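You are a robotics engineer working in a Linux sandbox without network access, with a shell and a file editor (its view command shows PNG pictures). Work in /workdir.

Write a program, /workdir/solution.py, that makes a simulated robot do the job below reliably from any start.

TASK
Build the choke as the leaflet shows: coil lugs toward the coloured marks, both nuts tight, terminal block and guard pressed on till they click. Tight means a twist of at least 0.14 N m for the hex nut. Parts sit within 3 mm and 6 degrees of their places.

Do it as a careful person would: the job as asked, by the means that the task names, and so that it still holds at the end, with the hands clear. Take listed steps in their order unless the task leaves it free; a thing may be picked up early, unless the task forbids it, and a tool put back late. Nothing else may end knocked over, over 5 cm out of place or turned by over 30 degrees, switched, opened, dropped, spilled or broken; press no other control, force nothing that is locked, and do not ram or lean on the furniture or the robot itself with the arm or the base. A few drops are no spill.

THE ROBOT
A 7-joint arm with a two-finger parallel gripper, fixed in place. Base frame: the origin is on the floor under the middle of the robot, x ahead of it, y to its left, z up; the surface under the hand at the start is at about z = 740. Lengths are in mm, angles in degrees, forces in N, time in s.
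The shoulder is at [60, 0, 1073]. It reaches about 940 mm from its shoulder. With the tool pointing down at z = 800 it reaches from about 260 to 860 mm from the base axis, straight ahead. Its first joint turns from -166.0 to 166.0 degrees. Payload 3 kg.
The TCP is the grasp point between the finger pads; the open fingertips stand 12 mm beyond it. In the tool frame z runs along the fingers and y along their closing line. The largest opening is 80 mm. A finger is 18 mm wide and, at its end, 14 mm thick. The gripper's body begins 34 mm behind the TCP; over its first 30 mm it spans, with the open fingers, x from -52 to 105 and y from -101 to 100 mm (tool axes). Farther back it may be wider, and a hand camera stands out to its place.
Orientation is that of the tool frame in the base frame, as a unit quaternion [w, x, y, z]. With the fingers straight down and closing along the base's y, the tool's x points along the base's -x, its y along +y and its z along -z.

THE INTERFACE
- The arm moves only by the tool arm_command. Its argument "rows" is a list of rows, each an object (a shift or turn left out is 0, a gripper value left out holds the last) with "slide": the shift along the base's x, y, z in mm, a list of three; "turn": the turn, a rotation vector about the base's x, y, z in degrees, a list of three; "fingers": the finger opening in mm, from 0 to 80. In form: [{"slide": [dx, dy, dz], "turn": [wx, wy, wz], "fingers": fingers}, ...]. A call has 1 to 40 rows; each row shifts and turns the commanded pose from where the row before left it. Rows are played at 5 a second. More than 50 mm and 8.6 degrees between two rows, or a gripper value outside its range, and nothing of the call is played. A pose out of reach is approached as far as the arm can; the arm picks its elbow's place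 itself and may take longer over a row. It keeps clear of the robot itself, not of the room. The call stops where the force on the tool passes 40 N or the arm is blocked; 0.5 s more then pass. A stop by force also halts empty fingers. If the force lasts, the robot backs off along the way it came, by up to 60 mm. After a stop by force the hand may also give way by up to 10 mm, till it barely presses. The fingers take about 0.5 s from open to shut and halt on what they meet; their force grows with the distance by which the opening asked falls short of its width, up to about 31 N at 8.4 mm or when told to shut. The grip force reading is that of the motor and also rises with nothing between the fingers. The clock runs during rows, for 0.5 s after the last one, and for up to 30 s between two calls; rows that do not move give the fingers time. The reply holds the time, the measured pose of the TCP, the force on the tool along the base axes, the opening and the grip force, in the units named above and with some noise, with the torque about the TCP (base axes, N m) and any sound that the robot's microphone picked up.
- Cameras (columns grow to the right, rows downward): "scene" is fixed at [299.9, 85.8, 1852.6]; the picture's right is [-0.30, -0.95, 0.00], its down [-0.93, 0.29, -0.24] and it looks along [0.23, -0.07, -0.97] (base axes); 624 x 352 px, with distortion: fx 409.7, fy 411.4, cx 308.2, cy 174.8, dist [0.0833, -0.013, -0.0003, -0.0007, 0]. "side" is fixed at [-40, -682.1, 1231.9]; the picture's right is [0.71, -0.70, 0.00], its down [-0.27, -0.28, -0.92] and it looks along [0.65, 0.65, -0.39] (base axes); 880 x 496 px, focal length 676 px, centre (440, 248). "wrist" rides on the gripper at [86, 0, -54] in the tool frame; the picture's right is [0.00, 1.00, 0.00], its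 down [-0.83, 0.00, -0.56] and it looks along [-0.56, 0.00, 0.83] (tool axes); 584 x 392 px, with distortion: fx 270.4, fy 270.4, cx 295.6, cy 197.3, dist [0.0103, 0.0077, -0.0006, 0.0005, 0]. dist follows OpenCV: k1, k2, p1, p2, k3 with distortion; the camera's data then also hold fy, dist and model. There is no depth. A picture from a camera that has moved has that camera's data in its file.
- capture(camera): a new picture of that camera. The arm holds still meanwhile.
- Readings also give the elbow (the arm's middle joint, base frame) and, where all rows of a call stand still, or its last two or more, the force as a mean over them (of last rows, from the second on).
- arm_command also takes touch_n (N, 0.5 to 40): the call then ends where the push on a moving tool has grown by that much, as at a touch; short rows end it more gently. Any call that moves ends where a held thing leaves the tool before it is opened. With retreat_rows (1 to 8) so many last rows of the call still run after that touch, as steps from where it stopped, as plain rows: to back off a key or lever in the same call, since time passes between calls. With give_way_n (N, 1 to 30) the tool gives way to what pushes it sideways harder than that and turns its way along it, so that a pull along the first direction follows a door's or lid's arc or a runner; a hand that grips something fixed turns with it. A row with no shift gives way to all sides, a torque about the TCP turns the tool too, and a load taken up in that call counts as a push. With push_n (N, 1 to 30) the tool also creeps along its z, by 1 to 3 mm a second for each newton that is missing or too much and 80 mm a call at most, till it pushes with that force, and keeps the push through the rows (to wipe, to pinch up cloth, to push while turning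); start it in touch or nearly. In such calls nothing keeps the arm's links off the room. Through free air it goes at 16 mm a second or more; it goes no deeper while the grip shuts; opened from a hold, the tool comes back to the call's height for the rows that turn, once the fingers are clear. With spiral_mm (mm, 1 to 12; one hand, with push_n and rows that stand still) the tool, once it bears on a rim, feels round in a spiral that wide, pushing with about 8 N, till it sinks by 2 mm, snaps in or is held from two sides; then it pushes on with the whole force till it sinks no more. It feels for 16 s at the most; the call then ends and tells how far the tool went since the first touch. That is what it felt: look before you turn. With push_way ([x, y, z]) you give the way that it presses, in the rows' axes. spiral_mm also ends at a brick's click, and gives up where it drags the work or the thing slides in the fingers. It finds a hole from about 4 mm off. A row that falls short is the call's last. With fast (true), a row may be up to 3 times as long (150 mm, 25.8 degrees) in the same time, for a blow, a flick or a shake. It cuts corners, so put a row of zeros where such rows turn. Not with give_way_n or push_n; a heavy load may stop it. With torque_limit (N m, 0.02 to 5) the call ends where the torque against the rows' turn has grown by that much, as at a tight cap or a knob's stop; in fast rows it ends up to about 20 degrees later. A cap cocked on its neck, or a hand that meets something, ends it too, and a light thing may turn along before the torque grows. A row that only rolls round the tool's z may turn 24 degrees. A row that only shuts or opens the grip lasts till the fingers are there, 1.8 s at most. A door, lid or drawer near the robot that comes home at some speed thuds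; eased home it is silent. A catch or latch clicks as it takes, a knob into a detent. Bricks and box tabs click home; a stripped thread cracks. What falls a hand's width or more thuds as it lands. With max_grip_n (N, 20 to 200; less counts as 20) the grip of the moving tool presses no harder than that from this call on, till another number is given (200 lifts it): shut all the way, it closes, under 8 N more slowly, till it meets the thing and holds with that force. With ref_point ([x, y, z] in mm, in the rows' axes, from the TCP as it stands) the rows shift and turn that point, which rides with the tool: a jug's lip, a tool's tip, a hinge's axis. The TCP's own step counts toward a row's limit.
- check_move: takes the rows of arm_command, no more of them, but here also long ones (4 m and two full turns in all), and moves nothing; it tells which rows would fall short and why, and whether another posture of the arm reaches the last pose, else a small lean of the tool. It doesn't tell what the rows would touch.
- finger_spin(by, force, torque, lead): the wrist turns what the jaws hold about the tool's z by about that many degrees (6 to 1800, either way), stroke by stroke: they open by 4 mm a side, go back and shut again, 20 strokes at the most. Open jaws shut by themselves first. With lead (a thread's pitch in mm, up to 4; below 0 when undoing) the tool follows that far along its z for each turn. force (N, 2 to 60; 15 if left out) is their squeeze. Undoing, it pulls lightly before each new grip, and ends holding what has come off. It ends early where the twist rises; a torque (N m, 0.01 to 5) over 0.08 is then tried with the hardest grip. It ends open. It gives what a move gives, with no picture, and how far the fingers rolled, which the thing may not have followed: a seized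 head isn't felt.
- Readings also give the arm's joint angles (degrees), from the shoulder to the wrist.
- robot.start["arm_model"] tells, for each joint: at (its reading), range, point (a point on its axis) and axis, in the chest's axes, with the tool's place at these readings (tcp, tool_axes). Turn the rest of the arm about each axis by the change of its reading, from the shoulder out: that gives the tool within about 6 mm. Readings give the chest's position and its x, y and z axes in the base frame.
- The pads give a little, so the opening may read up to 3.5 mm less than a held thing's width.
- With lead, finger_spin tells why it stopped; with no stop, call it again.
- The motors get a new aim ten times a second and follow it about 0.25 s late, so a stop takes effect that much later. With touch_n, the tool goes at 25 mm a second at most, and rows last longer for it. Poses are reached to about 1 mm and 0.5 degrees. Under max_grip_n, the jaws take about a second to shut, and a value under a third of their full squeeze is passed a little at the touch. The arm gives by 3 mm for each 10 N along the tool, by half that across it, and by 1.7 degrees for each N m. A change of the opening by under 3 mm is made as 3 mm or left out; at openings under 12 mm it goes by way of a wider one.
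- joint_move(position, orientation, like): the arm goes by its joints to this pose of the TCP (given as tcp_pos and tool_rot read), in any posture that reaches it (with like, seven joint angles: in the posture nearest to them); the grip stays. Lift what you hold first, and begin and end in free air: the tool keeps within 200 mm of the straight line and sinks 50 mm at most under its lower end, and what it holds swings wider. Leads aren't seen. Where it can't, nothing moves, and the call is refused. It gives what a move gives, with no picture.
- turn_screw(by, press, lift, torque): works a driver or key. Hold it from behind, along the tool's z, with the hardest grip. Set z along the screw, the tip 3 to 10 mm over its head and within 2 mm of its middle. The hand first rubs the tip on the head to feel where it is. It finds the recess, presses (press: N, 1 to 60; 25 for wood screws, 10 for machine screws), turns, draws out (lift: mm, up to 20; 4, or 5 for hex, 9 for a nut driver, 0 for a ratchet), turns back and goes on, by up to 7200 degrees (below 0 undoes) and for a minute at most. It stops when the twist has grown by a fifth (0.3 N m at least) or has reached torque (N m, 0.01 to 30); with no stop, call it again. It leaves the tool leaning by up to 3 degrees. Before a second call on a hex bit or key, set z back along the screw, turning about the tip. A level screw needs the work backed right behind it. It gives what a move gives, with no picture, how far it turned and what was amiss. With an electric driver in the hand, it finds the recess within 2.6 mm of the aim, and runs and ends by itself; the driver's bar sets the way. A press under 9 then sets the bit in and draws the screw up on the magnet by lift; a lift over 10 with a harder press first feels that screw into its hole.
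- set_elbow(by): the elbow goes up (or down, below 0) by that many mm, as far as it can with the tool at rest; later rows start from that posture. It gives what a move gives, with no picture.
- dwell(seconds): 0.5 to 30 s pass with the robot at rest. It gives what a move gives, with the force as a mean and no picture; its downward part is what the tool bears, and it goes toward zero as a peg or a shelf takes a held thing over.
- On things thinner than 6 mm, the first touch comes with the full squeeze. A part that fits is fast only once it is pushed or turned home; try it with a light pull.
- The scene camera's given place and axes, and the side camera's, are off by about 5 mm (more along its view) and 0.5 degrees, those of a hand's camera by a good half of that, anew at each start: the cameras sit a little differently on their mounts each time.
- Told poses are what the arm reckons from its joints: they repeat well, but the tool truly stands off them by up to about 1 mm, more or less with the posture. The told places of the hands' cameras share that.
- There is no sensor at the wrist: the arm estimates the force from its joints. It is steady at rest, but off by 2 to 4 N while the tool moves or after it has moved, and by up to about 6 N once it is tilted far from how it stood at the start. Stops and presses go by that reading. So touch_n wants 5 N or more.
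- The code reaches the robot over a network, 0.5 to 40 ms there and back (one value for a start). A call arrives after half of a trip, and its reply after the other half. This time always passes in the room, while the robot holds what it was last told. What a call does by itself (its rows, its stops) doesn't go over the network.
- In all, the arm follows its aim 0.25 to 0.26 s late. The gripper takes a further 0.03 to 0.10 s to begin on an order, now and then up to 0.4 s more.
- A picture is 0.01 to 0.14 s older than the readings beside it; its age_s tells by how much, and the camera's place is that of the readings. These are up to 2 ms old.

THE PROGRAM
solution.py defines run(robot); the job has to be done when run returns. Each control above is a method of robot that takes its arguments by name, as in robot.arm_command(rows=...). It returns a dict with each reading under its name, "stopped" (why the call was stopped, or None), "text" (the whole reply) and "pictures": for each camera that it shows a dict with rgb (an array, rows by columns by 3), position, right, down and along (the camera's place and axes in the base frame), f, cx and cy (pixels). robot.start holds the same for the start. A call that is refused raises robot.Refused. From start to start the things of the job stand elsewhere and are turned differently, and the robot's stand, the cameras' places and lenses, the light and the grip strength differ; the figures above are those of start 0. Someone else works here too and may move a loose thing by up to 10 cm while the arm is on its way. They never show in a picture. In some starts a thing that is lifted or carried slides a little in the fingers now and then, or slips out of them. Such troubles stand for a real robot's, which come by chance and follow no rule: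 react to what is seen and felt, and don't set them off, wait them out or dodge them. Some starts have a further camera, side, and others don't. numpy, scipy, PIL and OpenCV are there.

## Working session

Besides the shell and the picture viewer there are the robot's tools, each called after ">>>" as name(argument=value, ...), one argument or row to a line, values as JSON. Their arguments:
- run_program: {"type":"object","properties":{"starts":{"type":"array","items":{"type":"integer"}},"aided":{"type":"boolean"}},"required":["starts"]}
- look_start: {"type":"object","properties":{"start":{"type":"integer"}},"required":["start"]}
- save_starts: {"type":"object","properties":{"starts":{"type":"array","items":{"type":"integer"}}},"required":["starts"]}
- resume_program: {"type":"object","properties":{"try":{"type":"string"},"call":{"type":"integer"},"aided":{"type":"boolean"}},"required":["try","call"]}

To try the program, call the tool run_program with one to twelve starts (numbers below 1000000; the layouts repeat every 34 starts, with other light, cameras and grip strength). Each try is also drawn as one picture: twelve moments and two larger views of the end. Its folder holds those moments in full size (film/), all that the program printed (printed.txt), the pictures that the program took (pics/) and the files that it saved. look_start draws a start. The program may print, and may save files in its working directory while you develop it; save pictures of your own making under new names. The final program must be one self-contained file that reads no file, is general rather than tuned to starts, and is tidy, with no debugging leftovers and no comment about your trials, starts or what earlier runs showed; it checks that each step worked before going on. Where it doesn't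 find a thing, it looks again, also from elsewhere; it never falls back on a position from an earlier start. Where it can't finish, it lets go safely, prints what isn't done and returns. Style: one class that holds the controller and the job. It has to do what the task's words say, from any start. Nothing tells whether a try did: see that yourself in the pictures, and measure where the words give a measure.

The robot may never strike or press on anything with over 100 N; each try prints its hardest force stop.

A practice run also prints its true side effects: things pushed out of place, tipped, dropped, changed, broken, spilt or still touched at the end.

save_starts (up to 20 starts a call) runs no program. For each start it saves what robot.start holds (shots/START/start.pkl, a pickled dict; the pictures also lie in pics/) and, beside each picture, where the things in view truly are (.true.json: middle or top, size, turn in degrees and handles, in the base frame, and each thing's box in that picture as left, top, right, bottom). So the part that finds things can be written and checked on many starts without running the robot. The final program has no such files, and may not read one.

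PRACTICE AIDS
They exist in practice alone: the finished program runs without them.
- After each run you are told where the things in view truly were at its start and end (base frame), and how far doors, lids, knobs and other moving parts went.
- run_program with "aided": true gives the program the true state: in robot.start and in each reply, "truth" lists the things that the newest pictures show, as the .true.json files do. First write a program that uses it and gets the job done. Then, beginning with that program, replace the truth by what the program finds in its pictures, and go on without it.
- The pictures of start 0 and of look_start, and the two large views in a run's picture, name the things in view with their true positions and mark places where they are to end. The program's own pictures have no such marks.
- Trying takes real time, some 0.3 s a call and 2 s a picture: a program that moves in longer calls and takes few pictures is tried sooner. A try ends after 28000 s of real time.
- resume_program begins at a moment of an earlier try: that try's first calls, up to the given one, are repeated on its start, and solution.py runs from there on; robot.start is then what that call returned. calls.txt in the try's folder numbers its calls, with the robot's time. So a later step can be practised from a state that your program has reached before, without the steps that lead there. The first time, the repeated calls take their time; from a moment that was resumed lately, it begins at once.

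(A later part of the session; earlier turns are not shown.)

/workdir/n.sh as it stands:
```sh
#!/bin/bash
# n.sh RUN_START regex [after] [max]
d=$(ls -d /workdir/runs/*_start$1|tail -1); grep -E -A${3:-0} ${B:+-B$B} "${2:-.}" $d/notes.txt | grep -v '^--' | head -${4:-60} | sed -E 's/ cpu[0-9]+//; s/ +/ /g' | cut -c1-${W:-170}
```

```bash
cd /workdir && sed -n 930,1234p src/f_control.py
```

```text
            self.note('move', part.kind, g and (g.width, g.lean, g.opening, g.up, polar(self.arm, g.release)))
            if g and self.take(part, g):
                self.set_down(g.release @ inv(g.G) @ self.grasp, g.up)
                return True
        plan = self.plan_slide(part, step)
        self.note('push', part.kind, plan and (plan.dragged, step_between(part.pose, plan.lying), polar(self.arm, plan.start)))
        if plan:
            self.slide(part, plan)
        return plan is not None

    # ------------------------------------------------------------ putting on

    def line_up(self, step, hover):
        """Looks past the held part from either side at what it goes onto, and gives the part's place."""
        views = []
        for side in (-1, 1):
            for back, aside in ((45, 65) if step.kind == 'bar' else (-30, 50), (0, 50), (-30, 25), (0, 0)):
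                T = shift(*hover[:2, :2] @ (back, side * aside), 0) @ hover
                if self.reaches([T])[0] > 2 and self.room(T, self.opening, carrying=True) > 9:
                    break
            self.follow(self.line(self.aim, T, 20) + [T]) if views else self.travel(T)
            views.append(self.snap())
            self.look_in_hand(views[-1])
        under = next((s for s in STEPS if s.kind == step.on), None)
        guide = self.built[under.name] if under else self.core
        spread = (10, 10, .7, .15, .15, 3) if under else (10, 10, .3, .01, .01, .01)
        found = fit(guide.shape, guide.pose, views, spread=spread, others=self.others(guide))
        if found.share < .55:
            found = max((fit(guide.shape, guide.pose @ shift(x, y), views, spread=spread, others=self.others(guide))
                         for x in (-2.5, 0, 2.5) for y in (-4, -2, 0, 2, 4)), key=lambda f: f.proof)
        self.note('guide', untwist(inv(guide.pose) @ found.pose), found.share)
        if found.share < .25:
            self.find_core_again()
            raise RuntimeError(f'the {step.on} was not where it had been')
        return found.pose @ (shift(z=step.seat[2, 3] - under.seat[2, 3]) if under else step.seat)

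    def find_core_again(self):
        """Measures the core's place anew, from higher up; what is built on it goes with it."""
        views = [self.look_at(self.core.pose[:3, 3], 330, roll, 15, but=self.core) for roll in (-50, 50)]
        known, self.things = self.things, []
        leads = self.leads('core', np.eye(4), views, self.plans(views, self.core.pose[:3, 3], 640), 2)
        self.things = known
        if leads:
            moved = max(leads, key=lambda o: o.rank).pose @ inv(self.core.pose)
            for o in [self.core, *self.built.values()]:
                o.pose = moved @ o.pose

    def put_on(self, step):
        """Brings the held part to its place on the core and lets it go there."""
        part = self.held
        to_rim = step.rim - step.seat[2, 3] + KINDS[step.kind].half[2]
        over = max(STUD_TOP - step.rim + 18, 22)
        self.look_in_hand(self.snap())
        _, S, _ = self.way_for_held(step)
        seat = self.line_up(step, shift(z=to_rim + over) @ self.core.pose @ step.seat @ S @ self.grasp)
        self.way_for_held(step)
        seat = seat @ min(KINDS[step.kind].alike, key=lambda A: np.abs(seat @ A - part.pose)[:3, :3].sum())
        self.move(shift(z=to_rim + over) @ seat @ self.grasp)
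        self.move(shift(z=to_rim + 6) @ seat @ self.grasp, 12)
        self.look_in_hand(self.snap())
        lift = self.way_for_held(step)[2]
        home = seat @ self.grasp
        self.settle(shift(z=to_rim + 2) @ home)
        self.insert(step, home, lift)
        self.let_go()
        part.pose = seat
        self.count_as_built(step, part)

    def way_for_held(self, step):
        way = self.way_on(step, self.grasp, self.width + 8)
        if way is None or pad_area(step.kind, self.grasp) < LEAST_PAD_AREA / 2:
            self.set_down()
            raise RuntimeError(f'the {step.kind} was not held so that it could go on')
        return way

    def insert(self, step, home, lift):
        """Lowers the held part till it is so much above its seat; presses those that click."""
        home_too = lift < 2.5 or step.kind == 'nut'
        self.rise(home[2, 3] + lift - 2 * home_too - self.tool[2, 3], 3, touch_n=TOUCH)
        self.clicked = self.heard_click()
        self.note('insert', step.name, step_between(home, self.tool), 'lift', lift, self.reply['ft_force'])
        before = np.inf
        while home_too and home[2, 3] + lift + 3 < self.tool[2, 3] < before - 1.5:
            before = self.tool[2, 3]
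            self.follow([self.aim] * 3, push_n=TOUCH, spiral_mm=2.5)
            self.aim = self.tool
            self.clicked |= self.heard_click()
            self.note('spiral', step_between(home, self.tool), self.reply['text'].split('chest axes')[1][50:])
        if self.tool[2, 3] - home[2, 3] - lift > 3:
            raise RuntimeError(f'the {step.kind} caught on its way down')
        for force in (28, 36) if step.on != 'core' else ():
            if not self.clicked:
                self.rise(-16, 2, touch_n=force)
                self.clicked = self.heard_click()
                self.note('press', force, step_between(home, self.tool), self.reply['ft_force'], self.reply.get('heard'))
                self.move(shift(z=.5) @ home, 4)

    def heard_click(self):
        return any(sound in str(self.reply.get('heard')) for sound in ('snap', 'click'))

    def check_seated(self, step):
        """Draws the hand back and looks whether the part is on its seat.  Presses it down if it stands high."""
        part = self.built[step.name]
        ends = np.outer((-1, 1), KINDS[step.kind].half * X)
        for attempt in range(3):
            self.follow([self.aim] + self.line(self.aim, shift(z=max(70, self.bench + STUD_TOP + 40 - self.aim[2, 3]))
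                                               @ self.aim, 20), self.opening)
            self.set_fingers(80)
            views = [self.snap()]
            if attempt:
                views.append(self.look_at(part.pose[:3, 3], 200, but=self.core))
            heights = np.arange(0, step.rim - step.seat[2, 3] + 2 * KINDS[step.kind].half[2], 4)
            fits = [fit(part.shape, shift(z=h) @ part.pose, views, spread=(.3, .3, 5, 3, 3, 1), others=self.others(part))
                    for h in heights]
            found = fits[0] if fits[0].share > .55 else max(fits, key=lambda f: f.share * (f.proof > 0))
            high = (apply(found.pose, ends) - apply(part.pose, ends))[:, 2].max() > 3 + part.shape.radius / 35
            level = angle(found.pose[:3, 2], part.pose[:3, 2]) < 6
            self.note('seated', untwist(inv(part.pose) @ found.pose), found.share, fits[0].share)
            if found.share > .3 and level and not high and (step.on == 'core' or self.clicked or attempt == 2):
                return
            if found.share > .3 and (attempt or step.on != 'core'):
                self.press_down(step, found.pose)
        self.forget(part)
        if found.share > .45:
            self.things.append(thing(part.kind, found.pose))
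        raise RuntimeError(f'the {step.name} is not on its seat')

    def press_down(self, step, T):
        """Presses with the fingertips on top of a part that is at pose T, on its way to its seat."""
        opening = {'collar': 28, 'coil': 28}.get(step.kind, 0)
        top = apply(T, (0, 0, self.built[step.name].shape.high[2] * np.sign(T[2, 2])))
        poses = [pose((self.core.pose @ turn('z', a) @ DOWN)[:3, :3], top + FINGERTIP * UP) for a in (0, 180)]
        rest = self.others(self.built[step.name])
        for touch, spare in zip(poses, self.reaches(poses)):
            if spare > 3 and self.room(touch, opening, things=rest) > 0:
                self.travel(shift(z=60) @ touch, opening)
                self.move(shift(z=6) @ touch)
                depth = T[2, 3] - self.built[step.name].pose[2, 3] + (0 if step.on == 'core' else 14)
                self.move(shift(z=-depth - 2) @ touch, 2, touch_n=12 if step.on == 'core' else 34)
                self.clicked |= self.heard_click()
                return

    # ------------------------------------------------------------ the nuts

    def see_nut(self, step, anew=False):
        """Measures the nut on its stud, between the open fingers.  Its height is known better from its turns."""
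        nut, view = self.built[step.name], self.snap()
        seat = pose(self.core.pose[:3, :3], (*nut.pose[:2, 3], self.core.pose[2, 3] + step.seat[2, 3]))
        spread = (.7, .7, 10, 1, 1, 30)
        found = fit(nut.shape, seat @ shift(z=nut.pose[2, 3] - seat[2, 3])
                    @ turn('z', heading(nut.pose[:3, 0]) - heading(seat[:3, 0])), [view], spread=spread)
        if anew or found.share < .55:
            found = max((fit(nut.shape, seat @ shift(z=h) @ turn('z', a), [view], spread=spread)
                         for h in range(0, 19, 2) for a in (0, 20, 40)), key=lambda f: f.share)
        self.note('nut', untwist(inv(self.core.pose @ step.seat) @ found.pose), found.share, nut.height)
        if found.share < .35:
            if self.setbacks:
                self.forget(nut)
            raise RuntimeError('the nut is not seen on its stud')
        nut.pose, seen = found.pose, found.pose[2, 3] - seat[2, 3]
        if nut.height is None:
            nut.height = THREAD_START if seen > THREAD_START - 1.5 else seen
        nut.height = np.clip(nut.height, seen - 1.8, seen + 1.8)

    def at_nut(self, nut, roll):
        """The tool's pose round a nut on its stud, for a roll of the wrist.  It leans a little if the arm has to."""
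        upright = polar(self.arm, shift(*nut.pose[:3, 3] + 8 * UP) @ DOWN)[:3]
        poses = [from_polar(self.arm, [*upright, roll, 0, lean]) for lean in (0, 1, 2, 3, 4, -2, -4)]
        return next((T for T, spare in zip(poses, self.reaches(poses)) if spare > 1.5), poses[0])

    def roll_by(self, degrees):
        """Rolls the hand about the tool's axis; above 0 is the way that tightens."""
        count = int(abs(degrees) / 23) + 1
        return self.follow([self.aim @ turn('z', degrees * k / count) for k in range(1, count + 1)])

    def go_to_nut(self, step):
        """Brings the open fingers round a nut on its stud."""
        nut = self.built[step.name]
        if gap(self.tool, nut.pose) > 22:
            T = self.at_nut(nut, np.clip(polar(self.arm, self.aim)[3], -40, 130))
            self.travel(shift(z=35) @ T, 26)
            self.move(shift(z=max(0, self.core.pose[2, 3] + STUD_TOP + 3 - T[2, 3])) @ T, 6, touch_n=TOUCH)
        self.set_fingers(26)
        self.see_nut(step, anew=True)

    def grip_nut(self, nut):
        """Winds the wrist back and grips a nut by its flats.  Gives the degrees that the wrist can then turn."""
        low, high = self.arm.range[6] + (14, -14)
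        joint = self.reply['joint angles'][6]
        back = joint - low
        back -= (heading(self.aim[:3, 0]) + back - heading(nut.pose[:3, 0])) % 60
        self.roll_by(-back)
        self.move(self.at_nut(nut, polar(self.arm, self.aim)[3]), 3)
        if not self.grip(13.3):
            raise RuntimeError('the fingers missed the nut on its stud')
        return high - joint + back

    def release_nut(self, step, turned):
        nut, sunk = self.built[step.name], turned / 360 * THREAD_PITCH
        self.set_fingers(26)
        nut.pose, nut.height = shift(z=-sunk) @ nut.pose @ turn('z', -turned), nut.height - sunk
        self.see_nut(step)

    def run_down(self, step):
        """Turns a nut down its thread till it is just short of the bar."""
        nut = self.built[step.name]
        self.go_to_nut(step)
        for _ in range(12):
            if nut.height > .9:
                degrees = min(self.grip_nut(nut), (nut.height - .55) / THREAD_PITCH * 360)
                self.roll_by(degrees)
                self.release_nut(step, degrees)
        if nut.height > 2:
            raise RuntimeError('the nut does not go down its thread')

    def tighten(self, step, stride):
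        """Turns a nut till it holds against the jaws and prises them apart.  Gives the greatest twist, in N m."""
        self.go_to_nut(step)
        for _ in range(5):
            most, turned, twist_felt = self.grip_nut(self.built[step.name]), 0, 0.
            least = self.opening
            while turned + stride < most and self.opening < max(least + .9, 13.1):
                self.roll_by(stride)
                turned += stride
                least = min(least, self.opening)
                twist_felt = max(twist_felt, self.reply['wrist_torque'][2])
                self.note('  t', turned, self.opening, self.reply['wrist_torque'][2], self.reply.get('heard'))
            held_back = self.opening >= max(least + .9, 13.1)
            self.release_nut(step, turned - 25 * held_back)
            if held_back and self.built[step.name].height < 2:
                return twist_felt
        raise RuntimeError('the nut does not come tight')

    def fasten(self, step):
        """Runs a nut down.  With both down it tightens them in turn, as one alone would lever the bar up."""
        self.run_down(step)
        nuts = [s for s in STEPS if s.kind == 'nut' and s.name in self.built]
        if len(nuts) == 2:
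            for s, stride in zip(nuts[::-1] * 2, (20, 20, 5, 5)):
                if not any(self.tighten(s, stride) > TIGHT or stride > 5 for _ in range(3)):
                    raise RuntimeError(f'the {s.name} is not tight')
                self.rise(40)
        else:
            self.rise(40)

    # ------------------------------------------------------------ the job

    def back_off(self):
        """Draws the hand, and what it holds, clear of whatever it was at."""
        self.aim = self.aim if gap(self.aim, self.tool) < 3 else self.tool
        if not self.held and self.aim[2, 3] < self.bench + STUD_TOP + 30:
            self.set_fingers(self.opening + 8)
            self.move(self.aim @ shift(z=-30), 8)
        self.rise(max(0, self.bench + STUD_TOP + 60 - self.aim[2, 3]), 12)

    def attempt(self, name, action, times=8):
        """Tries an action till it works, backing off after each setback.  Tells whether it worked."""
        for self.setbacks in range(times):
            try:
                if self.setbacks:
                    self.back_off()
                if self.held and self.setbacks % 3 == 0:
                    self.set_down()
                action()
                return True
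            except (RuntimeError, self.robot.Refused) as trouble:
                print(f'{name}: {trouble}')
                self.note('SETBACK', trouble)
        return False

    def do(self, step):
        self.note('STEP', step.name)
        if self.held and (self.held.kind, self.held.colour) != (step.kind, step.colour):
            self.set_down()
        if not self.held and not self.search_lost():
            self.search_bench()
        if step.name not in self.built:
            if not self.held:
                self.fetch(step)
            self.put_on(step)
        if step.kind == 'nut':
            self.fasten(step)
        else:
            self.check_seated(step)
        self.done.add(step.name)
        self.doubted, self.barred = [], []

    def withdraw(self):
        """Leaves nothing in the fingers, and the hand well clear of the work."""
        self.back_off()
        self.rise(max(0, self.bench + 260 - self.aim[2, 3]))

    def to_do(self):
        return [step for step in STEPS if step.name not in self.done]

    def run(self):
        going = self.attempt('survey', self.survey, 3)
        for _ in range(2 * len(STEPS)):
            if going and self.to_do():
                going = self.attempt(self.to_do()[0].name, lambda: self.do(self.to_do()[0]))
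        self.attempt('withdrawing', self.withdraw, 4)
        print('Not done: ' + ', '.join(step.name for step in self.to_do()) if self.to_do() else 'The choke is built.')

def run(robot):
    ChokeBuilder(robot).run()
```

```bash
cd /workdir && cat dev.py; for s in 36 50; do echo == $s; ./n.sh $s 'SETBACK|DROP|drop|move |push |gone|fallen|posture' 0 30; done
```

```text
import sys,time,pickle,traceback,copy; sys.path.insert(0,'/workdir')
import sol
from sol import *
np.set_printoptions(suppress=True,precision=2,linewidth=250)
def fmt(w):
    if isinstance(w,(float,np.floating)): return f'{w:.2f}'
    if isinstance(w,(tuple,list)): return '('+' '.join(map(fmt,w))+')'
    return str(w).replace('\n',' ')
class Dev(ChokeBuilder):
    drop=0; drop_at=None; drops=0; window=(0,16); most=99; kinds=None
    def note(self,*w): print(f"{self.reply['clock']:.0f}",f'c{self.robot.n}',f'v{len(self.log)-1}',f'cpu{time.process_time()-self.t0:.0f}',*map(fmt,w),file=self.out,flush=True)
    def note_stop(self,ended):
        if not ended: self.note('stop',str(self.reply['stopped']).replace('the force on the tool ','').split(';')[0],self.tool[:3,3],self.reply['ft_force'],np.round(self.reply['joint angles']))
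        if self.reply.get('heard'): self.note('heard',self.reply['heard'])
    def take(self,part,g):
        ok=super().take(part,g)
        self.drop_at=None
        if ok and self.drops<self.most and self.rng.random()<self.drop and (not self.kinds or part.kind in self.kinds): self.drop_at=self.reply['clock']+self.rng.uniform(*self.window)
        return ok
    def follow(self,path,opening=None,**o):
        if self.held and self.drop_at is not None and not o and opening is None:
            k=max(0,int((self.drop_at-self.reply['clock'])*5))
            if k<len(path):
                self.drop_at=None; self.drops+=1
                if k: super().follow(path[:k])
                self.note('DROP',self.held.kind,untwist(inv(self.core.pose)@self.tool@inv(self.grasp)).round())
                super().follow([self.aim]*2,min(80,self.opening+12)); self.opening=0; self.check_hold()
        return super().follow(path,opening,**o)
    def snap(self):
        v=super().snap(); w=copy.copy(v); w.blockers=[]; w.rgb=cv2.imencode('.png',v.rgb)[1]
        self.log.append((w,[(o.kind,o.pose.copy(),o is self.held) for o in self.boards+self.things])); return v
    def do(self,step):
        self.states[(step.name,self.robot.n)]=self.state(); super().do(step)
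    def state(self):
        def bare(o): return dict(kind=o.kind,pose=o.pose.copy(),colour=o.colour,seated=o.seated,margin=o.margin,name=next((n for n,b in self.built.items() if b is o),None),held=o is self.held)
        return dict(ground=[bare(o) for o in self.boards],things=[bare(o) for o in self.things],lost=[bare(o) for o in self.lost],done=set(self.done),aim=self.aim,mount=self.mount,grey=self.grey,grasp=self.grasp,width=self.width)
    def restore(self,s):
        def full(d):
            o=thing(d['kind'],d['pose'],margin=d['margin']); o.colour=d['colour']; o.seated=d['seated']
            if d['name']: self.built[d['name']]=o
            if d['held']: self.held=o
            if d['kind']=='core': self.core=o
            return o
        self.boards=[full(d) for d in s['ground']]; self.things=[full(d) for d in s['things']]; self.lost=[full(d) for d in s.get('lost',[])]
        self.done=set(s.get('done',self.built))
        self.aim,self.mount,self.grey,self.grasp,self.width=(s[k] for k in('aim','mount','grey','grasp','width'))
class Count:
    def __init__(s,r): s.r=r; s.n=0; s.start=r.start; s.Refused=r.Refused
    def __getattr__(s,k):
        f=getattr(s.r,k)
        def g(**kw): s.n+=1; return f(**kw)
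        return g
def run(robot,resume=None,last=None,**drop):
    b=Dev(Count(robot)); b.out=open('notes.txt','w'); b.log=[]; b.states={}; b.t0=time.process_time(); vars(b).update(drop)
    b.rng=np.random.default_rng(int(robot.start['pictures']['scene']['rgb'].sum()) if robot.start.get('pictures',{}).get('scene') else 0)
    if resume:
        d,call=resume; key,s=next((k,s) for k,s in pickle.load(open(f'/workdir/runs/{d}/states.pkl','rb')).items() if k[1]==call)
        b.restore(s); b.robot.n=call; b.survey=lambda:None
    if last is not None:
        todo=b.to_do; b.to_do=lambda: [s for s in todo() if STEPS.index(s)<=last]
    try: b.run()
    except Exception: traceback.print_exc(file=b.out); print('CRASH')
    b.note('END'); b.out.close(); pickle.dump(b.log,open('log.pkl','wb')); pickle.dump(b.states,open('states.pkl','wb'))
== 36
11 c7 v2 posture [ 22. -3. -26. 129. -1. 75. 1.] [ 6. -2. -11. 129. -0. 75. 0.] [ 0.01 -0.19 0.51 -0.21 0.02 -0.07] None
16 c10 v3 posture [ 42. -3. 28. 129. 1. 75. -1.] [ 60. -2. 10. 129. 0. 75. -0.] [-0.44 -0.01 -0.09 -0.09 0.01 -0.11] None
71 c35 v15 posture [ 15. 16. 26. 121. -10. 46. -78.] [ 39. 14. 1. 121. -0. 45. -85.] [-0.34 -0.27 0.11 -0.25 0.26 0.16] None
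90 c46 v20 posture [ 66. -3. 39. 129. 2. 76. -1.] [ 91. -2. 14. 129. 0. 76. -0.] [ 0.46 0.13 0.01 -0.15 -0.21 -0.15] None
171 c98 v38 DROP collar [ 9. 17. 159. 0. 0. -0.]
172 c99 v38 SETBACK the collar slipped out of the fingers
196 c109 v42 posture [ 27. 7. 28. 154. -8. 20. 77.] [ 52. 6. 4. 154. -2. 19. 74.] [ 0. -0.5 0.22 -0.14 -0.21 -0.03] None
227 c129 v49 DROP collar [-1. 0. 99. 0. 0. -0.]
228 c130 v49 SETBACK the collar slipped out of the fingers
242 c139 v52 fallen collar (([ 0. 0. 32. -1. 1. -0.] 0.77 0.60) ([ 0. 0. 32. -1. 2. -0.] 0.78 0.60))
259 c145 v54 posture [ 32. -4. 28. 168. 6. 15. -4.] [ 51. -3. 7. 168. 1. 15. -1.] [-0.22 -0.04 0.22 0.06 -0.1 0.07] None
393 c227 v76 SETBACK the coil slipped out of the fingers
474 c266 v88 posture [ 79. 22. -30. 118. 15. 44. 91.] [ 50. 19. 0. 118. -0. 43. 101.] [ 0.3 -0.1 0.2 -0.05 0.15 -0.1 ] None
490 c277 v91 posture [ 45. 34. 26. 115. -24. 36. -17.] [ 69. 30. 2. 116. -2. 33. -32.] [-0.15 0.02 0.34 0.04 -0.21 -0. ] None
568 c329 v105 posture [ 73. 36. 30. 115. -30. 36. -37.] [105. 32. -2. 116. 2. 32. -59.] [ 0.02 0.29 0.02 0.19 0.07 -0.02] None
594 c345 v110 posture [ 40. 39. -41. 106. 34. 48. -21.] [ 2. 30. 0. 108. -0. 42. 0.] [-0.13 -0.23 0.26 -0.23 0.22 0.06] None
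608 c354 v112 posture [ -21. 44. 26. 97. -21. 48. -135.] [ 0. 40. 2. 98. 3. 45. -149.] [ 0.54 0.45 0.47 0.07 -0.04 0. ] None
704 c408 v128 DROP nut [-67. 2. 166. 0. -0. -59.]
705 c409 v128 SETBACK the nut slipped out of the fingers
719 c416 v131 fallen nut ()
745 c425 v135 posture [ 42. -3. 37. 130. 2. 75. -4.] [ 72. -3. 7. 130. 0. 75. -1.] [ 0.45 -0.09 0.01 0.19 0.13 0.04] None
749 c428 v136 posture [ 87. -3. 27. 129. 1. 75. -1.] [104. -2. 10. 129. 0. 75. -0.] [-0.06 0.17 0.21 0.18 -0.17 0.01] None
782 c446 v145 move nut (13 10 27 [0. 0. 1.] [ 77.36 562.53 762.11 -17.36 2.98 9.54])
797 c454 v146 SETBACK the nut slipped out of the fingers
812 c463 v149 fallen nut (([-65. 126. 6. 76. 58. 58.] 0.59 0.68) ([-65. 126. 6. 76. 58. 58.] 0.59 0.68))
835 c469 v152 move nut (15 25 29 [-0. -0. 1.] [ 76.72 560.07 763.68 73.28 30.65 -9.21])
988 c562 v170 SETBACK the arm was stopped on its way
989 c564 v170 SETBACK it found no way there; nothing moved
989 c566 v170 SETBACK it found no way there; nothing moved
990 c568 v170 SETBACK it found no way there; nothing moved
== 50
2 c1 v-1 posture [ 52. -18. 45. 126. 14. 67. 90.] [ 98. -12. 4. 127. 1. 65. 101.] [-0.1 -0.1 0.2 0.11 -0.11 -0.11] None
19 c10 v3 posture [ 42. -3. -38. 129. -2. 75. 1.] [ 11. -3. -7. 130. -0. 75. 0.] [-0.4 -0.13 0.41 0.06 -0.12 0.1 ] None
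29 c15 v5 posture [ 83. 51. 31. 53. -22. 93. 8.] [98. 47. 2. 53. -1. 90. 0.] [-0.32 0.21 0.34 0.12 -0.01 0.15] None
133 c70 v25 DROP collar [-161. -68. 82. 0. -0. 19.]
134 c71 v25 SETBACK the collar slipped out of the fingers
169 c87 v31 posture [ 66. 49. 25. 84. -23. 52. -59.] [ 86. 45. 0. 85. -0. 49. -71.] [ 0.05 -0.17 0.35 0.14 0.09 0.07] None
205 c112 v37 posture [ 95. 32. -45. 109. 29. 51. 78.] [ 54. 23. -0. 110. 1. 47. 96.] [ 0.1 0. -0.1 0.13 0.32 -0.11] None
224 c123 v40 SETBACK the collar slipped out of the fingers
239 c131 v43 posture [ 43. 15. 25. 118. -20. 53. -63.] [ 64. 13. 2. 119. -13. 51. -68.] [ 0.06 -0.74 -0.13 -0.05 -0.02 0. ] None
293 c160 v53 move coil (59 -25 73 [0. 0. 1.] [ 83.23 578.97 790.69 76.77 24.34 -5.72])
307 c167 v54 SETBACK the coil slipped out of the fingers
348 c182 v60 move coil (48 -18 62 [0. 0. 1.] [ 84.23 576.97 787.82 85.77 17.95 -1.33])
359 c183 v60 posture [ 71. 71. 29. 43. -17. 67. -71.] [ 82. 68. 3. 44. 10. 66. -79.] [-0.29 -0.08 0.09 -0.09 0.07 0.03] None
374 c191 v61 DROP coil [-366. -74. 94. 10. -10. -110.]
375 c192 v61 SETBACK the coil slipped out of the fingers
416 c206 v66 posture [108. 42. -26. 94. 22. 50. 58.] [87. 38. -1. 94. 1. 48. 71.] [-0.13 0.12 -0.41 -0.02 0.11 0.25] None
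439 c217 v69 posture [ 58. 47. 33. 89. -31. 52. -107.] [ 82. 42. 3. 90. -3. 48. -122.] [ 0.14 -0.2 0.43 -0.2 0.23 -0.12] None
468 c232 v73 posture [105. 36. -50. 107. 35. 54. 81.] [ 60. 24. 0. 109. 1. 47. 102.] [ 0.1 -0.3 0.1 -0.02 0.26 -0.11] None
487 c241 v75 SETBACK the coil slipped out of the fingers
492 c245 v75 posture [ 43. 50. 25. 67. -21. 67. -45.] [ 58. 47. 2. 67. -2. 66. -54.] [-0.41 0.22 0.3 -0.03 0.05 0.17] None
666 c329 v102 move collar (50 -32 64 [0. 0. 1.] [ 84.17 576.93 763.71 85.83 31.92 -2.33])
767 c394 v117 posture [ 78. 26. -30. 111. 5. 47. 90.] [ 51. 23. -1. 110. -12. 48. 102.] [-0.2 0.2 0.2 -0.11 0.05 0.1 ] None
871 c457 v136 DROP nut [-104. -1. 157. -0. 0. 60.]
872 c458 v136 SETBACK the nut slipped out of the fingers
877 c462 v136 posture [ 28. 31. 40. 104. -24. 54. -118.] [ 61. 25. 3. 105. -1. 51. -133.] [-0.41 0.02 0.7 -0.01 0.14 0.12] None
890 c468 v139 fallen nut (([-100. -93. 6. 19. 117. 117.] 0.63 0.84) ([-100. -93. 6. 71. -58. 33.] 0.63 0.84))
907 c471 v140 posture [ 49. 48. -36. 94. 35. 50. 51.] [19. 40. -0. 96. 0. 44. 70.] [-0.55 0.04 -0.05 0.1 -0.05 -0.09] None
1026 c550 v157 posture [ 36. 26. 28. 128. -24. 31. 17.] [ 65. 23. 0. 128. -0. 29. 0.] [-0.32 -0.1 -0.07 -0.06 0.1 -0.17] None
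1030 c552 v158 move nut (15 32 29 [-0. -0. -1.] [ 83.9 583.43 764.85 146.1 18.4 27.39])
1044 c560 v159 DROP nut [-135. -102. 101. 16. 133. 105.]
```

```bash
cd /workdir && for s in 38 39 42 44; do echo == $s; ./n.sh $s 'SETBACK|DROP|drop|move |push |gone|fallen|posture' 0 26; done
```

```text
== 38
16 c11 v4 posture [ 58. -3. 30. 130. 1. 75. -1.] [ 74. -3. 14. 129. 0. 75. -0.] [ 0.01 -0.37 0.41 -0. -0.22 -0.05] None
149 c84 v30 posture [ 51. 34. 30. 112. -26. 40. 17.] [ 79. 30. 2. 114. -1. 37. 0.] [0.22 0.54 0.33 0.01 0.16 0.1 ] None
204 c117 v39 SETBACK the coil slipped out of the fingers
206 c119 v39 posture [ 37. 53. 26. 62. -22. 70. -147.] [ 51. 50. 3. 62. -2. 68. -155.] [-0.03 0.53 0.4 -0.01 0.04 -0.14] None
215 c122 v40 posture [ 70. 50. -29. 65. 32. 75. 63.] [52. 46. 1. 66. 10. 71. 72.] [ 0.66 -0.06 -0.13 -0.31 -0.1 -0.12] None
223 c126 v42 gone collar [601.51 538.27 743.92]
270 c141 v47 posture [ 22. 60. 34. 70. -38. 50. -164.] [ 45. 54. -2. 71. 2. 44. -182.] [-0.31 0.49 -0.59 -0.19 -0.08 0.1 ] None
281 c143 v47 DROP coil [-76. 99. 93. -0. -0. 3.]
282 c144 v47 SETBACK the coil slipped out of the fingers
288 c148 v47 posture [ 72. 48. -44. 81. 45. 68. 70.] [40. 38. 0. 83. 11. 59. 86.] [ 0.18 0.35 0. -0. 0.14 -0.09] None
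329 c160 v53 move coil (48 10 62 [0. 0. 1.] [ 64.22 644.3 787.91 25.78 -4.35 9. ])
368 c175 v55 posture [ 35. 35. 30. 106. -24. 45. -56.] [ 61. 31. 2. 107. -2. 42. -70.] [-0.17 -0.22 -0.34 -0.15 -0.06 0.02] None
418 c201 v63 posture [ 79. 29. -38. 110. 23. 48. 84.] [ 44. 23. -0. 111. -0. 46. 98.] [ 0.2 -0.3 -0.3 -0.05 0.15 -0.1 ] None
437 c212 v66 posture [ 40. 14. 26. 141. -12. 26. -36.] [ 64. 13. 2. 141. -0. 26. -44.] [-0.07 0.01 -0.14 -0.3 0.07 0.02] None
464 c227 v70 posture [ 66. 26. -31. 112. 18. 47. 80.] [ 37. 22. -0. 112. 0. 46. 92.] [ 0.1 -0.2 0.3 0.05 0.1 -0. ] None
469 c229 v71 move coil (48 25 62 [0. 0. 1.] [ 64.41 549.06 787.68 85.59 -24.93 1.92])
487 c237 v72 posture [ 52. 75. 39. 50. -53. 43. -152.] [ 70. 68. 0. 53. -6. 35. -169.] [-0.48 0.08 -0.77 0.04 0.05 0.12] None
488 c238 v72 DROP coil [-466. 92. 90. -0. 0. 27.]
490 c239 v72 SETBACK the coil slipped out of the fingers
501 c244 v73 SETBACK there is no place to look from
504 c246 v73 posture [102. 56. -40. 66. 25. 58. 42.] [ 78. 49. -1. 66. -13. 57. 59.] [-0.05 0.12 -0.1 -0.03 -0.13 0.08] None
505 c248 v74 SETBACK there is no place to look from
508 c251 v75 SETBACK there is no place to look from
510 c254 v76 SETBACK there is no place to look from
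512 c257 v77 SETBACK there is no place to look from
514 c260 v78 SETBACK there is no place to look from
== 39
203 c119 v39 DROP coil [-164. -32. 90. 0. -0. 13.]
205 c120 v39 SETBACK the coil slipped out of the fingers
363 c197 v61 posture [ 36. 45. 26. 91. -24. 49. -177.] [ 56. 42. 2. 92. -2. 46. -189.] [ 0.16 0.56 -0.35 0.15 -0.04 -0.14] None
397 c218 v67 SETBACK the fingers missed the collar
409 c224 v68 posture [109. 32. -25. 93. 25. 63. 61.] [87. 30. 2. 94. 10. 60. 70.] [-0.37 -0.11 0.27 -0.27 0.13 -0.11] None
433 c235 v73 posture [ 56. 34. 26. 110. -23. 41. -57.] [ 79. 31. 2. 110. -2. 39. -70.] [-0.05 -0.61 -0.32 -0.05 -0.22 0.1 ] None
465 c257 v79 posture [102. 20. -45. 124. 21. 44. 88.] [ 57. 14. 0. 124. 0. 42. 102.] [ 0.2 0. 0.2 -0.06 0.15 0.11] None
472 c260 v80 posture [ 71. 38. 27. 106. -24. 43. 15.] [ 96. 34. 0. 107. -0. 40. 0.] [-0.2 -0.18 0.12 0.24 0.09 0.1 ] None
502 c282 v86 posture [ 91. 17. -40. 126. 15. 43. 86.] [ 51. 13. 0. 126. -1. 42. 97.] [ 0.5 -0.3 -0.2 -0.11 0.04 -0. ] None
507 c284 v87 move collar (50 -10 64 [0. 0. 1.] [ 83.93 566.92 762.19 106.07 9.61 2.77])
535 c299 v89 posture [ 54. 25. 29. 126. -22. 34. 14.] [ 82. 22. 2. 127. -1. 32. 1.] [-0.13 0.37 0.03 0.01 0.16 -0.03] None
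612 c351 v102 posture [ 82. 15. -31. 126. 13. 42. 87.] [ 51. 13. 0. 126. 1. 41. 96.] [ 0.4 0.1 0.2 -0.15 -0.06 0. ] None
682 c392 v114 DROP nut [-106. -0. 165. 0. -0. -60.]
683 c393 v114 SETBACK the nut slipped out of the fingers
695 c400 v117 fallen nut (([-105. 0. 134. 0. -0. 0.] 0.79 0.86) ([-105. -0. 12. 0. 0. -4.] 0.63 0.43))
797 c467 v131 DROP nut [ 76. 52. 166. 0. 1. 60.]
798 c468 v131 SETBACK the nut slipped out of the fingers
827 c481 v137 move nut None
827 c481 v137 move nut None
827 c481 v137 push nut (True [21.56 19.1 -5.71 0.04 0.02 -2.57] [ 41.29 583.32 773.95 -59.75 41.47 24.18])
847 c483 v138 SETBACK the nut, or something near it, has been moved
870 c492 v141 move nut None
870 c492 v141 move nut None
870 c492 v141 push nut (True [21.56 19.1 -5.56 0.03 0.01 -2.57] [ 41.29 583.13 773.8 -59.75 41.47 24.18])
891 c494 v142 SETBACK the nut, or something near it, has been moved
910 c503 v145 move nut None
== 42
16 c11 v4 posture [ 26. -3. -27. 130. -1. 75. 1.] [ 10. -3. -12. 130. -0. 75. 0.] [-0.71 -0.15 0.11 0.23 -0.01 -0.01] None
34 c24 v10 posture [ 75. 36. 25. 77. -14. 82. 8.] [93. 33. 0. 77. -0. 81. 0.] [-0.23 -0.03 0.54 0.14 0.09 0.12] None
128 c76 v28 DROP collar [ 1. -1. 100. -0. -0. 0.]
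129 c77 v28 SETBACK the collar slipped out of the fingers
143 c86 v31 fallen collar (([ 0. -0. 32. -1. 0. -180.] 0.85 0.59) ([ 0. -0. 32. 0. 1. 0.] 0.85 0.59))
168 c98 v34 SETBACK the collar slipped out of the fingers
256 c148 v49 SETBACK the coil slipped out of the fingers
270 c157 v52 fallen coil (([-248. -22. 33. -103. -38. -104.] 0.60 0.65) ([-248. -22. 32. -103. -38. -104.] 0.59 0.64))
297 c163 v55 move coil (59 32 73 [-0. -0. 1.] [ 77.92 680.36 792.99 102.08 29.34 6.28])
431 c229 v72 posture [ 82. 8. -34. 135. 8. 38. 86.] [ 47. 7. 0. 135. -0. 38. 92.] [ 0.3 -0.5 0.3 -0.09 -0.21 0.15] None
486 c262 v80 posture [ 63. 26. 26. 123. -20. 34. 14.] [ 89. 24. 0. 124. 0. 32. -0.] [0.53 0.1 0.48 0. 0.32 0.13] None
521 c285 v86 posture [ 95. 11. -40. 133. 12. 40. 92.] [ 54. 9. 0. 133. -0. 39. 100.] [ 0.4 0. 0.4 -0.06 0.15 -0.11] None
526 c287 v87 move collar (50 -18 64 [0. 0. 1.] [ 80.64 560.6 763.15 89.36 18. -0.2 ])
553 c302 v89 posture [ 50. 24. 30. 128. -22. 33. 15.] [ 78. 21. 2. 128. -1. 31. 1.] [ 0.44 0.04 -0.1 0.01 0.16 0.03] None
560 c308 v90 DROP collar [-301. -56. 11. 0. 0. 125.]
561 c309 v90 SETBACK the collar slipped out of the fingers
594 c325 v96 posture [ 51. 25. 27. 125. -20. 34. -57.] [ 77. 22. 2. 126. -2. 32. -70.] [-0.03 0.33 0.5 -0.03 -0.11 -0.07] None
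608 c334 v98 SETBACK the collar slipped out of the fingers
614 c338 v98 posture [102. 11. -29. 128. 8. 43. 60.] [ 74. 9. -1. 128. 0. 43. 65.] [ 0.17 -0.18 -0.8 0.04 -0.09 0.03] None
670 c376 v110 posture [ 79. 9. -30. 134. 7. 39. 88.] [ 49. 8. -1. 134. 0. 39. 93.] [-0.2 0.1 -0.3 -0.17 0.19 -0. ] None
676 c378 v111 move collar (50 0 64 [0. 0. 1.] [ 80.74 560.61 760.78 69.26 0. -0. ])
688 c386 v112 posture [ 68. 62. 31. 67. -32. 59. -46.] [ 88. 57. 1. 68. -0. 55. -60.] [-0.1 0.05 0.01 -0.18 0.19 0.15] None
738 c417 v120 move yoke (22 32 36 [ 1. -0. -0.] [ 80.15 550.5 822.39 29.85 28.87 -50.3 ])
741 c418 v120 posture [ 33. 29. -31. 117. 24. 40. -16.] [ 2. 25. 0. 118. -0. 37. 0.] [ 0.28 -0.37 0.48 -0.12 0.11 0.02] None
769 c432 v122 move yoke (24 -62 38 [0. 0. 1.] [ 80.86 561.33 763.6 59.14 -24.04 14.36])
772 c433 v122 posture [ 49. 11. 32. 129. -9. 41. 6.] [ 78. 10. 3. 129. -0. 42. 0.] [ 0.12 0.51 -0.02 -0.22 0.26 -0.11] None
== 44
9 c5 v1 posture [ 34. -3. -41. 130. -2. 75. 2.] [ -8. -2. -1. 129. -0. 75. -0.] [ 0.45 -0.21 -0.09 -0.04 0.04 0.34] None
16 c10 v3 posture [ 30. -3. 36. 130. 2. 75. -1.] [ 64. -3. 2. 130. 0. 75. 0.] [-0.22 -0.44 0.21 0.24 -0.19 -0.23] None
93 c50 v20 DROP collar [-61. -1. 123. 0. -0. 0.]
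94 c51 v20 SETBACK the collar slipped out of the fingers
112 c60 v23 fallen collar (([-61. 0. 90. -5. 15. 0.] 0.75 0.72) ([ -61. 0. 90. -23. -8. -178.] 0.75 0.72))
164 c90 v32 posture [ 6. 18. 30. 123. -13. 43. -85.] [ 34. 15. 2. 123. -0. 42. -94.] [ 0.1 0.1 -0.2 0.2 0.16 -0. ] None
201 c112 v38 SETBACK the collar was not held so that it could go on
223 c122 v41 posture [ 34. 14. 29. 142. -16. 26. -61.] [ 62. 12. 3. 142. -1. 25. -71.] [ 0.27 0.01 0.01 -0.02 0.26 -0.06] None
283 c158 v50 DROP collar [ 32. 50. 160. -0. -0. -180.]
284 c159 v50 SETBACK the collar slipped out of the fingers
287 c161 v50 posture [ 87. 8. -41. 133. 8. 41. 90.] [ 45. 6. 0. 133. 0. 41. 96.] [ 0.37 -0.41 -0.1 0.08 0.01 -0.08] None
352 c197 v63 posture [ 48. 38. 33. 104. -27. 47. 17.] [ 78. 32. 0. 105. -0. 43. 0.] [-0.38 -0.16 0.31 -0.25 -0.05 0.05] None
419 c233 v72 DROP coil [206. -54. 178. 0. -0. 21.]
421 c234 v72 SETBACK the coil slipped out of the fingers
432 c241 v75 gone coil [450.79 571.37 767.03]
462 c247 v78 move coil None
462 c247 v78 move coil None
462 c247 v78 push coil (True [-39.37 27.46 1.23 0.07 -2.77 0.06] [ 55.01 601.06 808.86 30. 0. -0. ])
478 c248 v78 SETBACK the arm was stopped on its way
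502 c257 v81 move coil None
502 c257 v81 move coil None
502 c257 v81 push coil (True [-27.43 -8.76 -1.11 -0.25 -0.7 0. ] [ 57.68 624.13 811.23 30. 0. -0. ])
563 c275 v88 fallen coil (([ 132. 14. 46. -17. -118. -122.] 0.53 0.32) ([178. -27. 36. -85. 24. -28.] 0.59 0.28))
660 c290 v95 posture [ 71. -3. 31. 129. 1. 75. -1.] [ 91. -2. 11. 129. 0. 75. -0.] [ 0.01 0.07 0.41 0.14 -0.09 0.15] None
670 c297 v98 posture [ 40. -3. -28. 129. -1. 76. 1.] [ 24. -2. -12. 129. -1. 76. 0.] [-0.03 0.19 0.31 -0.2 0.08 0.13] None
674 c300 v99 posture [ 8. -3. -26. 130. -1. 75. 1.] [ -8. -3. -10. 130. -0. 75. 0.] [-0.03 -0.06 0.01 -0.27 -0.04 0.04] None
```

```bash
cd /workdir && grep -n -A60 '^835 ' runs/024_start36/notes.txt | cut -c1-220 | sed -E 's/ cpu[0-9]+//; s/ +/ /g' | tail -32; tail -12 runs/024_start36/calls.txt | cut -c1-300
```

```text
284-921 c521 v163 grip 12.50 32.80
285-926 c524 v164 nut [ 0.14 -0.25 5.73 -0.15 0.35 -158.59] 0.81 5.80
286-930 c527 v164 grip 12.40 32.90
287-934 c530 v165 nut [ 0.49 -0.17 5.08 0.38 0.17 -40.96] 0.81 4.97
288-939 c533 v165 grip 12.50 33.30
289-944 c536 v166 nut [ 0.49 -0.27 4.4 0.3 0.22 20.58] 0.81 3.93
290-949 c539 v166 grip 12.40 32.70
291-952 c542 v167 nut [ 0.48 -0.11 3.46 0.2 -0.29 139.5 ] 0.81 3.09
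292-957 c545 v167 grip 12.40 32.80
293-963 c548 v168 nut [ 0.47 -0.2 2.2 -0.01 0.42 -159.85] 0.79 2.05
294-968 c551 v168 grip 12.40 33.00
295-971 c554 v169 nut [ 0.46 -0.34 1.4 0.21 0.24 -40.36] 0.73 1.22
296-976 c557 v169 grip 12.40 33.10
297-979 c560 v170 nut [ 0.32 -0.04 0.48 0.18 0.15 127.22] 0.67 0.55
298-980 c561 v170 STEP nut at the red end
299-988 c562 v170 stop None [-141.4 286.9 916.4] (-0.40 -1.10 -0.50) [ 8. 42. 109. 160. -54. 51. 50.]
300-988 c562 v170 SETBACK the arm was stopped on its way
301-989 c563 v170 STEP nut at the red end
302-989 c564 v170 SETBACK it found no way there; nothing moved
303-989 c565 v170 STEP nut at the red end
304-989 c566 v170 SETBACK it found no way there; nothing moved
305-990 c567 v170 STEP nut at the red end
306-990 c568 v170 SETBACK it found no way there; nothing moved
307-991 c569 v170 STEP nut at the red end
308-991 c570 v170 SETBACK it found no way there; nothing moved
309-992 c571 v170 STEP nut at the red end
310-992 c572 v170 SETBACK it found no way there; nothing moved
311-993 c573 v170 STEP nut at the red end
312-993 c574 v170 SETBACK it found no way there; nothing moved
313-993 c575 v170 STEP nut at the red end
314-993 c576 v170 SETBACK it found no way there; nothing moved
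315-996 c578 v170 END
560 978.8 s capture
561 979.9 s arm_command
562 987.7 s arm_command
563 988.6 s arm_command
564 989.4 s arm_command
565 990.2 s arm_command
566 991.0 s arm_command
567 991.8 s arm_command
568 992.6 s arm_command
569 993.4 s arm_command
570 994.2 s arm_command
571 995.5 s arm_command
```

```bash
cd /workdir && cat src/e_arm.py; cat show.py plot.py | head -80
```

```text
# ---------------------------------------------------------------- the arm

FOREARM_RADIUS = 62.
CLEAR_OF_STRETCH = (0, 0, 0, 22, 0, 35, 0)  # added to the joints' lower limits, to keep elbow and wrist bent
ELBOW_ASIDE = (0, 0, 0, 4, 0, 0, 0)  # added to the upper limits: the arm folds further by swinging its elbow aside


def make_arm(start):
    model, chest = start['arm_model'], np.array(start['chest position'], float)
    u, _, vt = np.linalg.svd(np.array(model['tool_axes'], float).T)
    return SimpleNamespace(at=np.array(model['at'], float), range=np.array(model['range'], float),
                           points=np.array(model['point'], float) + chest, axes=unit(np.array(model['axis'], float)),
                           tool=pose(u @ vt, np.array(model['tcp']) + chest))


def forward(arm, joints):
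    """For each row of joint angles: the tool's turn and place, and a point and the axis of each joint."""
    R, p = np.tile(np.eye(3), (len(joints), 1, 1)), np.zeros((len(joints), 3))
    points, axes = [], []
    for point, axis, change in zip(arm.points, arm.axes, np.radians(joints - arm.at).T):
        points.append(R @ point + p)
        axes.append(R @ axis)
        K = np.cross(np.eye(3), axis)
        R = R @ (np.eye(3) + np.sin(change)[:, None, None] * K + (1 - np.cos(change))[:, None, None] * (K @ K))
        p = points[-1] - R @ point
    return R @ arm.tool[:3, :3], R @ arm.tool[:3, 3] + p, np.stack(points, 1), np.stack(axes, 1)


def polar(arm, T):
    """A tool pose as azimuth, radius and height about the shoulder, the wrist's roll, and the lean (two numbers)."""
    out = T[:3, 3] - arm.points[0]
    local = (turn('z', -heading(out)) @ T)[:3, :3]
    lean = swing(-UP, local[:, 2])
    roll = wrap(heading(-(rotation(-lean) @ local)[:, 0]), -arm.range[6].mean())
    return np.array([heading(out), np.hypot(*out[:2]), T[2, 3], roll, *lean[:2]])


def from_polar(arm, values):
    azimuth, radius, z, roll, *lean = values
    return (shift(*arm.points[0, :2]) @ turn('z', azimuth) @ pose(rotation([*lean, 0]), (radius, 0, z))
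            @ turn('z', roll) @ DOWN)


def postures(arm, poses):
    """The joint angles for each tool pose, elbow up, and the degrees left to the nearest joint's limit.

    A pose out of reach has less than none left.
    """
    poses = np.array(poses)
    joints = np.array([[p[0], 20, 0, 110, 0, 50, -p[3]] for p in (polar(arm, T) for T in poses)], float)
    low, high = arm.range.T + (CLEAR_OF_STRETCH, ELBOW_ASIDE)
    freedom = np.array([1, 1, .1, 1, 1, 1, 1])
    for _ in range(30):
        R, p, points, axes = forward(arm, joints)
        error = np.c_[(poses[:, :3, 3] - p) / 300,
                      Rotation.from_matrix(poses[:, :3, :3] @ R.transpose(0, 2, 1)).as_rotvec()]
        J = np.concatenate([np.cross(axes, p[:, None] - points) / 300, axes], 2)
        solved = np.linalg.solve((J * freedom[:, None]).transpose(0, 2, 1) @ J + 1e-3 * np.eye(6), error[..., None])
        change = np.degrees((J @ solved)[..., 0] * freedom)
        change *= np.minimum(1, 25 / (np.abs(change).max(1, keepdims=True) + 1e-9))
        joints = np.clip(joints + change, low - 3, high + 3)
    spare = np.minimum(joints - low, high - joints).min(1)
    return joints, np.where(np.linalg.norm(error, axis=1) < .004, spare, -10.)


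def forearms(arm, joints):
    """For each posture, the middles of balls that cover the wrist and the forearm."""
    _, _, points, axes = forward(arm, joints)
    wrist, elbow, side = points[:, 5], points[:, 3], axes[:, 5]
    return np.stack([wrist + k * (elbow - wrist) + s * side for k, s in
                     ((0, -65), (0, 0), (0, 65), (.25, -45), (.25, 45), (.5, 0), (.75, 0), (1, 0))], 1)

import sys,pickle,glob
from sol import *
def load(d=None):
    L=pickle.load(open((d or sorted(glob.glob('runs/*'))[-1])+'/log.pkl','rb'))
    for v,_ in L:
        if v.rgb.ndim<3: v.rgb=cv2.imdecode(v.rgb,1)
    return L
def draw(v,items,s=1.5,crop=None,lines=True):
    im=cv2.resize(v.rgb[::-1,::-1,::-1],None,fx=s,fy=s,interpolation=cv2.INTER_CUBIC)
    O=[thing(k,T) for k,T,*_ in items if k in KINDS]; keep=v.blockers; v.blockers=[]
    for o in O if lines else []:
        P,_=seen_edges(v,o.shape,o.pose,[q for q in O if q is not o])
        if len(P):
            for p in ((v.size-.5-project(v,apply(o.pose,P)))*s-.5).round().astype(int): im[p[1]:p[1]+2,p[0]:p[0]+2]=(255,255,0)
    v.blockers=keep
    return im
def sheet(ims,cols=2,name='a'):
    ims=list(ims)
    while len(ims)%cols: ims.append(ims[0]*0)
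    cv2.imwrite(f'v/{name}.png',np.vstack([np.hstack(ims[i:i+cols]) for i in range(0,len(ims),cols)]))
if __name__=='__main__':
    a=sys.argv[1:]; d=a.pop(0) if a and a[0].startswith('runs') else None
    L=load(d)
    if not a: print([(i,[k for k,T,h in t if h]) for i,(v,t) in enumerate(L) if any(h for k,T,h in t)],len(L))
    else: sheet([draw(*L[int(i)][:2],s=1.5 if len(a)<5 else 1) for i in a],2 if len(a)<5 else 3)
def crop(v,items,kind,size=110,out=200,lines=True,near=None):
    c=[t for t in items if t[0]==kind]; 
    T=min(c,key=lambda t:gap(t[1],v.tool if near is None else shift(*near)))[1]
    s=out/size; im=draw(v,items,s,lines=lines); p=((v.size-project(v,T[:3,3][None])[0])*s).astype(int)
    im=cv2.copyMakeBorder(im,out,out,out,out,0); p=np.clip(p,0,np.array(im.shape[1::-1])-2*out)+out
    return im[p[1]-out//2:p[1]+out//2,p[0]-out//2:p[0]+out//2]
from dry import *
from show import sheet
def plot(b,kinds,label,hand=None,size=300,span=620):
    o=next(o for o in b.things if o.kind in kinds and not o.seated); c=o.pose[:2,3]; s=size/span
    im=np.full((size,size,3),255,np.uint8)
    px=lambda P:(((P[:,:2]-c)@np.array([[0,-1],[-1,0]]))*s+size/2).round().astype(np.int32)
    for t in b.boards+b.things:
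        col=(0,0,255) if t.kind in kinds and not t.seated else (190,190,190) if 'board' in t.kind else (0,140,0) if t.kind=='leaflet' else (60,60,60)
        for so in t.shape.solids: cv2.polylines(im,[cv2.convexHull(px(apply(t.pose,so)))],True,col,1)
    for T in hand or []:
        for so in PALM.solids[:4]+fingers(0).solids[:2]: cv2.polylines(im,[cv2.convexHull(px(apply(T,so)))],True,(255,120,0),1)
    cv2.circle(im,tuple(px(np.array([[60,0]]))[0]),int(795*s),(200,160,255),1); cv2.circle(im,tuple(px(np.array([[60,0]]))[0]),int(260*s),(200,160,255),1)
    cv2.putText(im,label,(3,14),0,.45,(0,0,0),1); cv2.rectangle(im,(0,0),(size,size),0); return im
if __name__=='__main__':
    sheet([plot(make(world(int(a.split(':')[0]))),a.split(':')[1:],a,size=260) for a in sys.argv[1:]],6)
```

```bash
cd /workdir && awk '$1>=700 && $1<=840' runs/024_start36/notes.txt | cut -c1-200 | sed -E 's/ cpu[0-9]+//; s/ +/ /g' | grep -v posture; ls runs/024_start36
```

```text
702 c405 v127 in hand [-0.99 0.02 0.64 0.34 0.49 -0.42] 0.89
703 c407 v128 in hand [-0.04 -0.01 0.04 -0.05 -0.1 -0.29] 0.92
703 c407 v128 guide [0.17 0.47 0.17 0. 0. 0. ] 0.75
704 c408 v128 DROP nut [-67. 2. 166. 0. -0. -59.]
705 c409 v128 heard thud
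705 c409 v128 SETBACK the nut slipped out of the fingers
706 c410 v128 heard thud, thud
706 c410 v128 STEP nut at the yellow end
719 c416 v131 fallen nut ()
766 c440 v142 found nut None [-188.14 199.32 746.49 84.23 37.29 37.37] 0.53 0.21
775 c442 v143 inspect nut None [ 0.2 0.06 0.04 -0.13 0.05 -1.75] 0.82 ((1.00 0.39) (1.00 0.38))
779 c444 v144 inspect nut None [-0.04 0.22 0.13 0.13 -0.14 2.9 ] 0.82 ((1.00 0.78) (1.00 0.77) (0.00 0.12))
782 c446 v145 inspect nut None [-0.1 -0.06 -0.03 0.01 0.04 -1.7 ] 0.76 ((1.00 1.02) (1.00 1.02))
782 c446 v145 direct None
782 c446 v145 move nut (13 10 27 [0. 0. 1.] [ 77.36 562.53 762.11 -17.36 2.98 9.54])
788 c448 v146 before grasp [-0.14 0.04 -0.11 -0.04 0.05 0.33] 0.76
793 c452 v146 grip 12.40 32.80
797 c454 v146 stop stopped in row 8: the held thing left the tool [344.9 308. 850. ] (-0.20 -2.40 0.50) [ 40. 8. 6. 146. 2. 36. 9.]
797 c454 v146 heard thud
797 c454 v146 SETBACK the nut slipped out of the fingers
801 c457 v146 STEP nut at the yellow end
812 c463 v149 fallen nut (([-65. 126. 6. 76. 58. 58.] 0.59 0.68) ([-65. 126. 6. 76. 58. 58.] 0.59 0.68))
826 c465 v150 inspect nut None [-0.08 0.14 0.39 -0.05 -0.02 0.05] 0.61 ((0.00 0.24) (-0.00 0.24))
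831 c467 v151 inspect nut None [ -0.04 -0.09 0.07 0.04 179.47 0.08] 0.71 ((0.00 0.62) (-0.00 0.62) (0.01 0.12))
835 c469 v152 inspect nut None [ 0.03 0.02 0.03 -0.01 -0.28 0.06] 0.72 ((0.00 0.95) (0.00 0.94))
835 c469 v152 direct None
835 c469 v152 move nut (15 25 29 [-0. -0. 1.] [ 76.72 560.07 763.68 73.28 30.65 -9.21])
calls.txt
film
film.png
log.pkl
notes.txt
pics
printed.txt
solution.py
states.pkl
```

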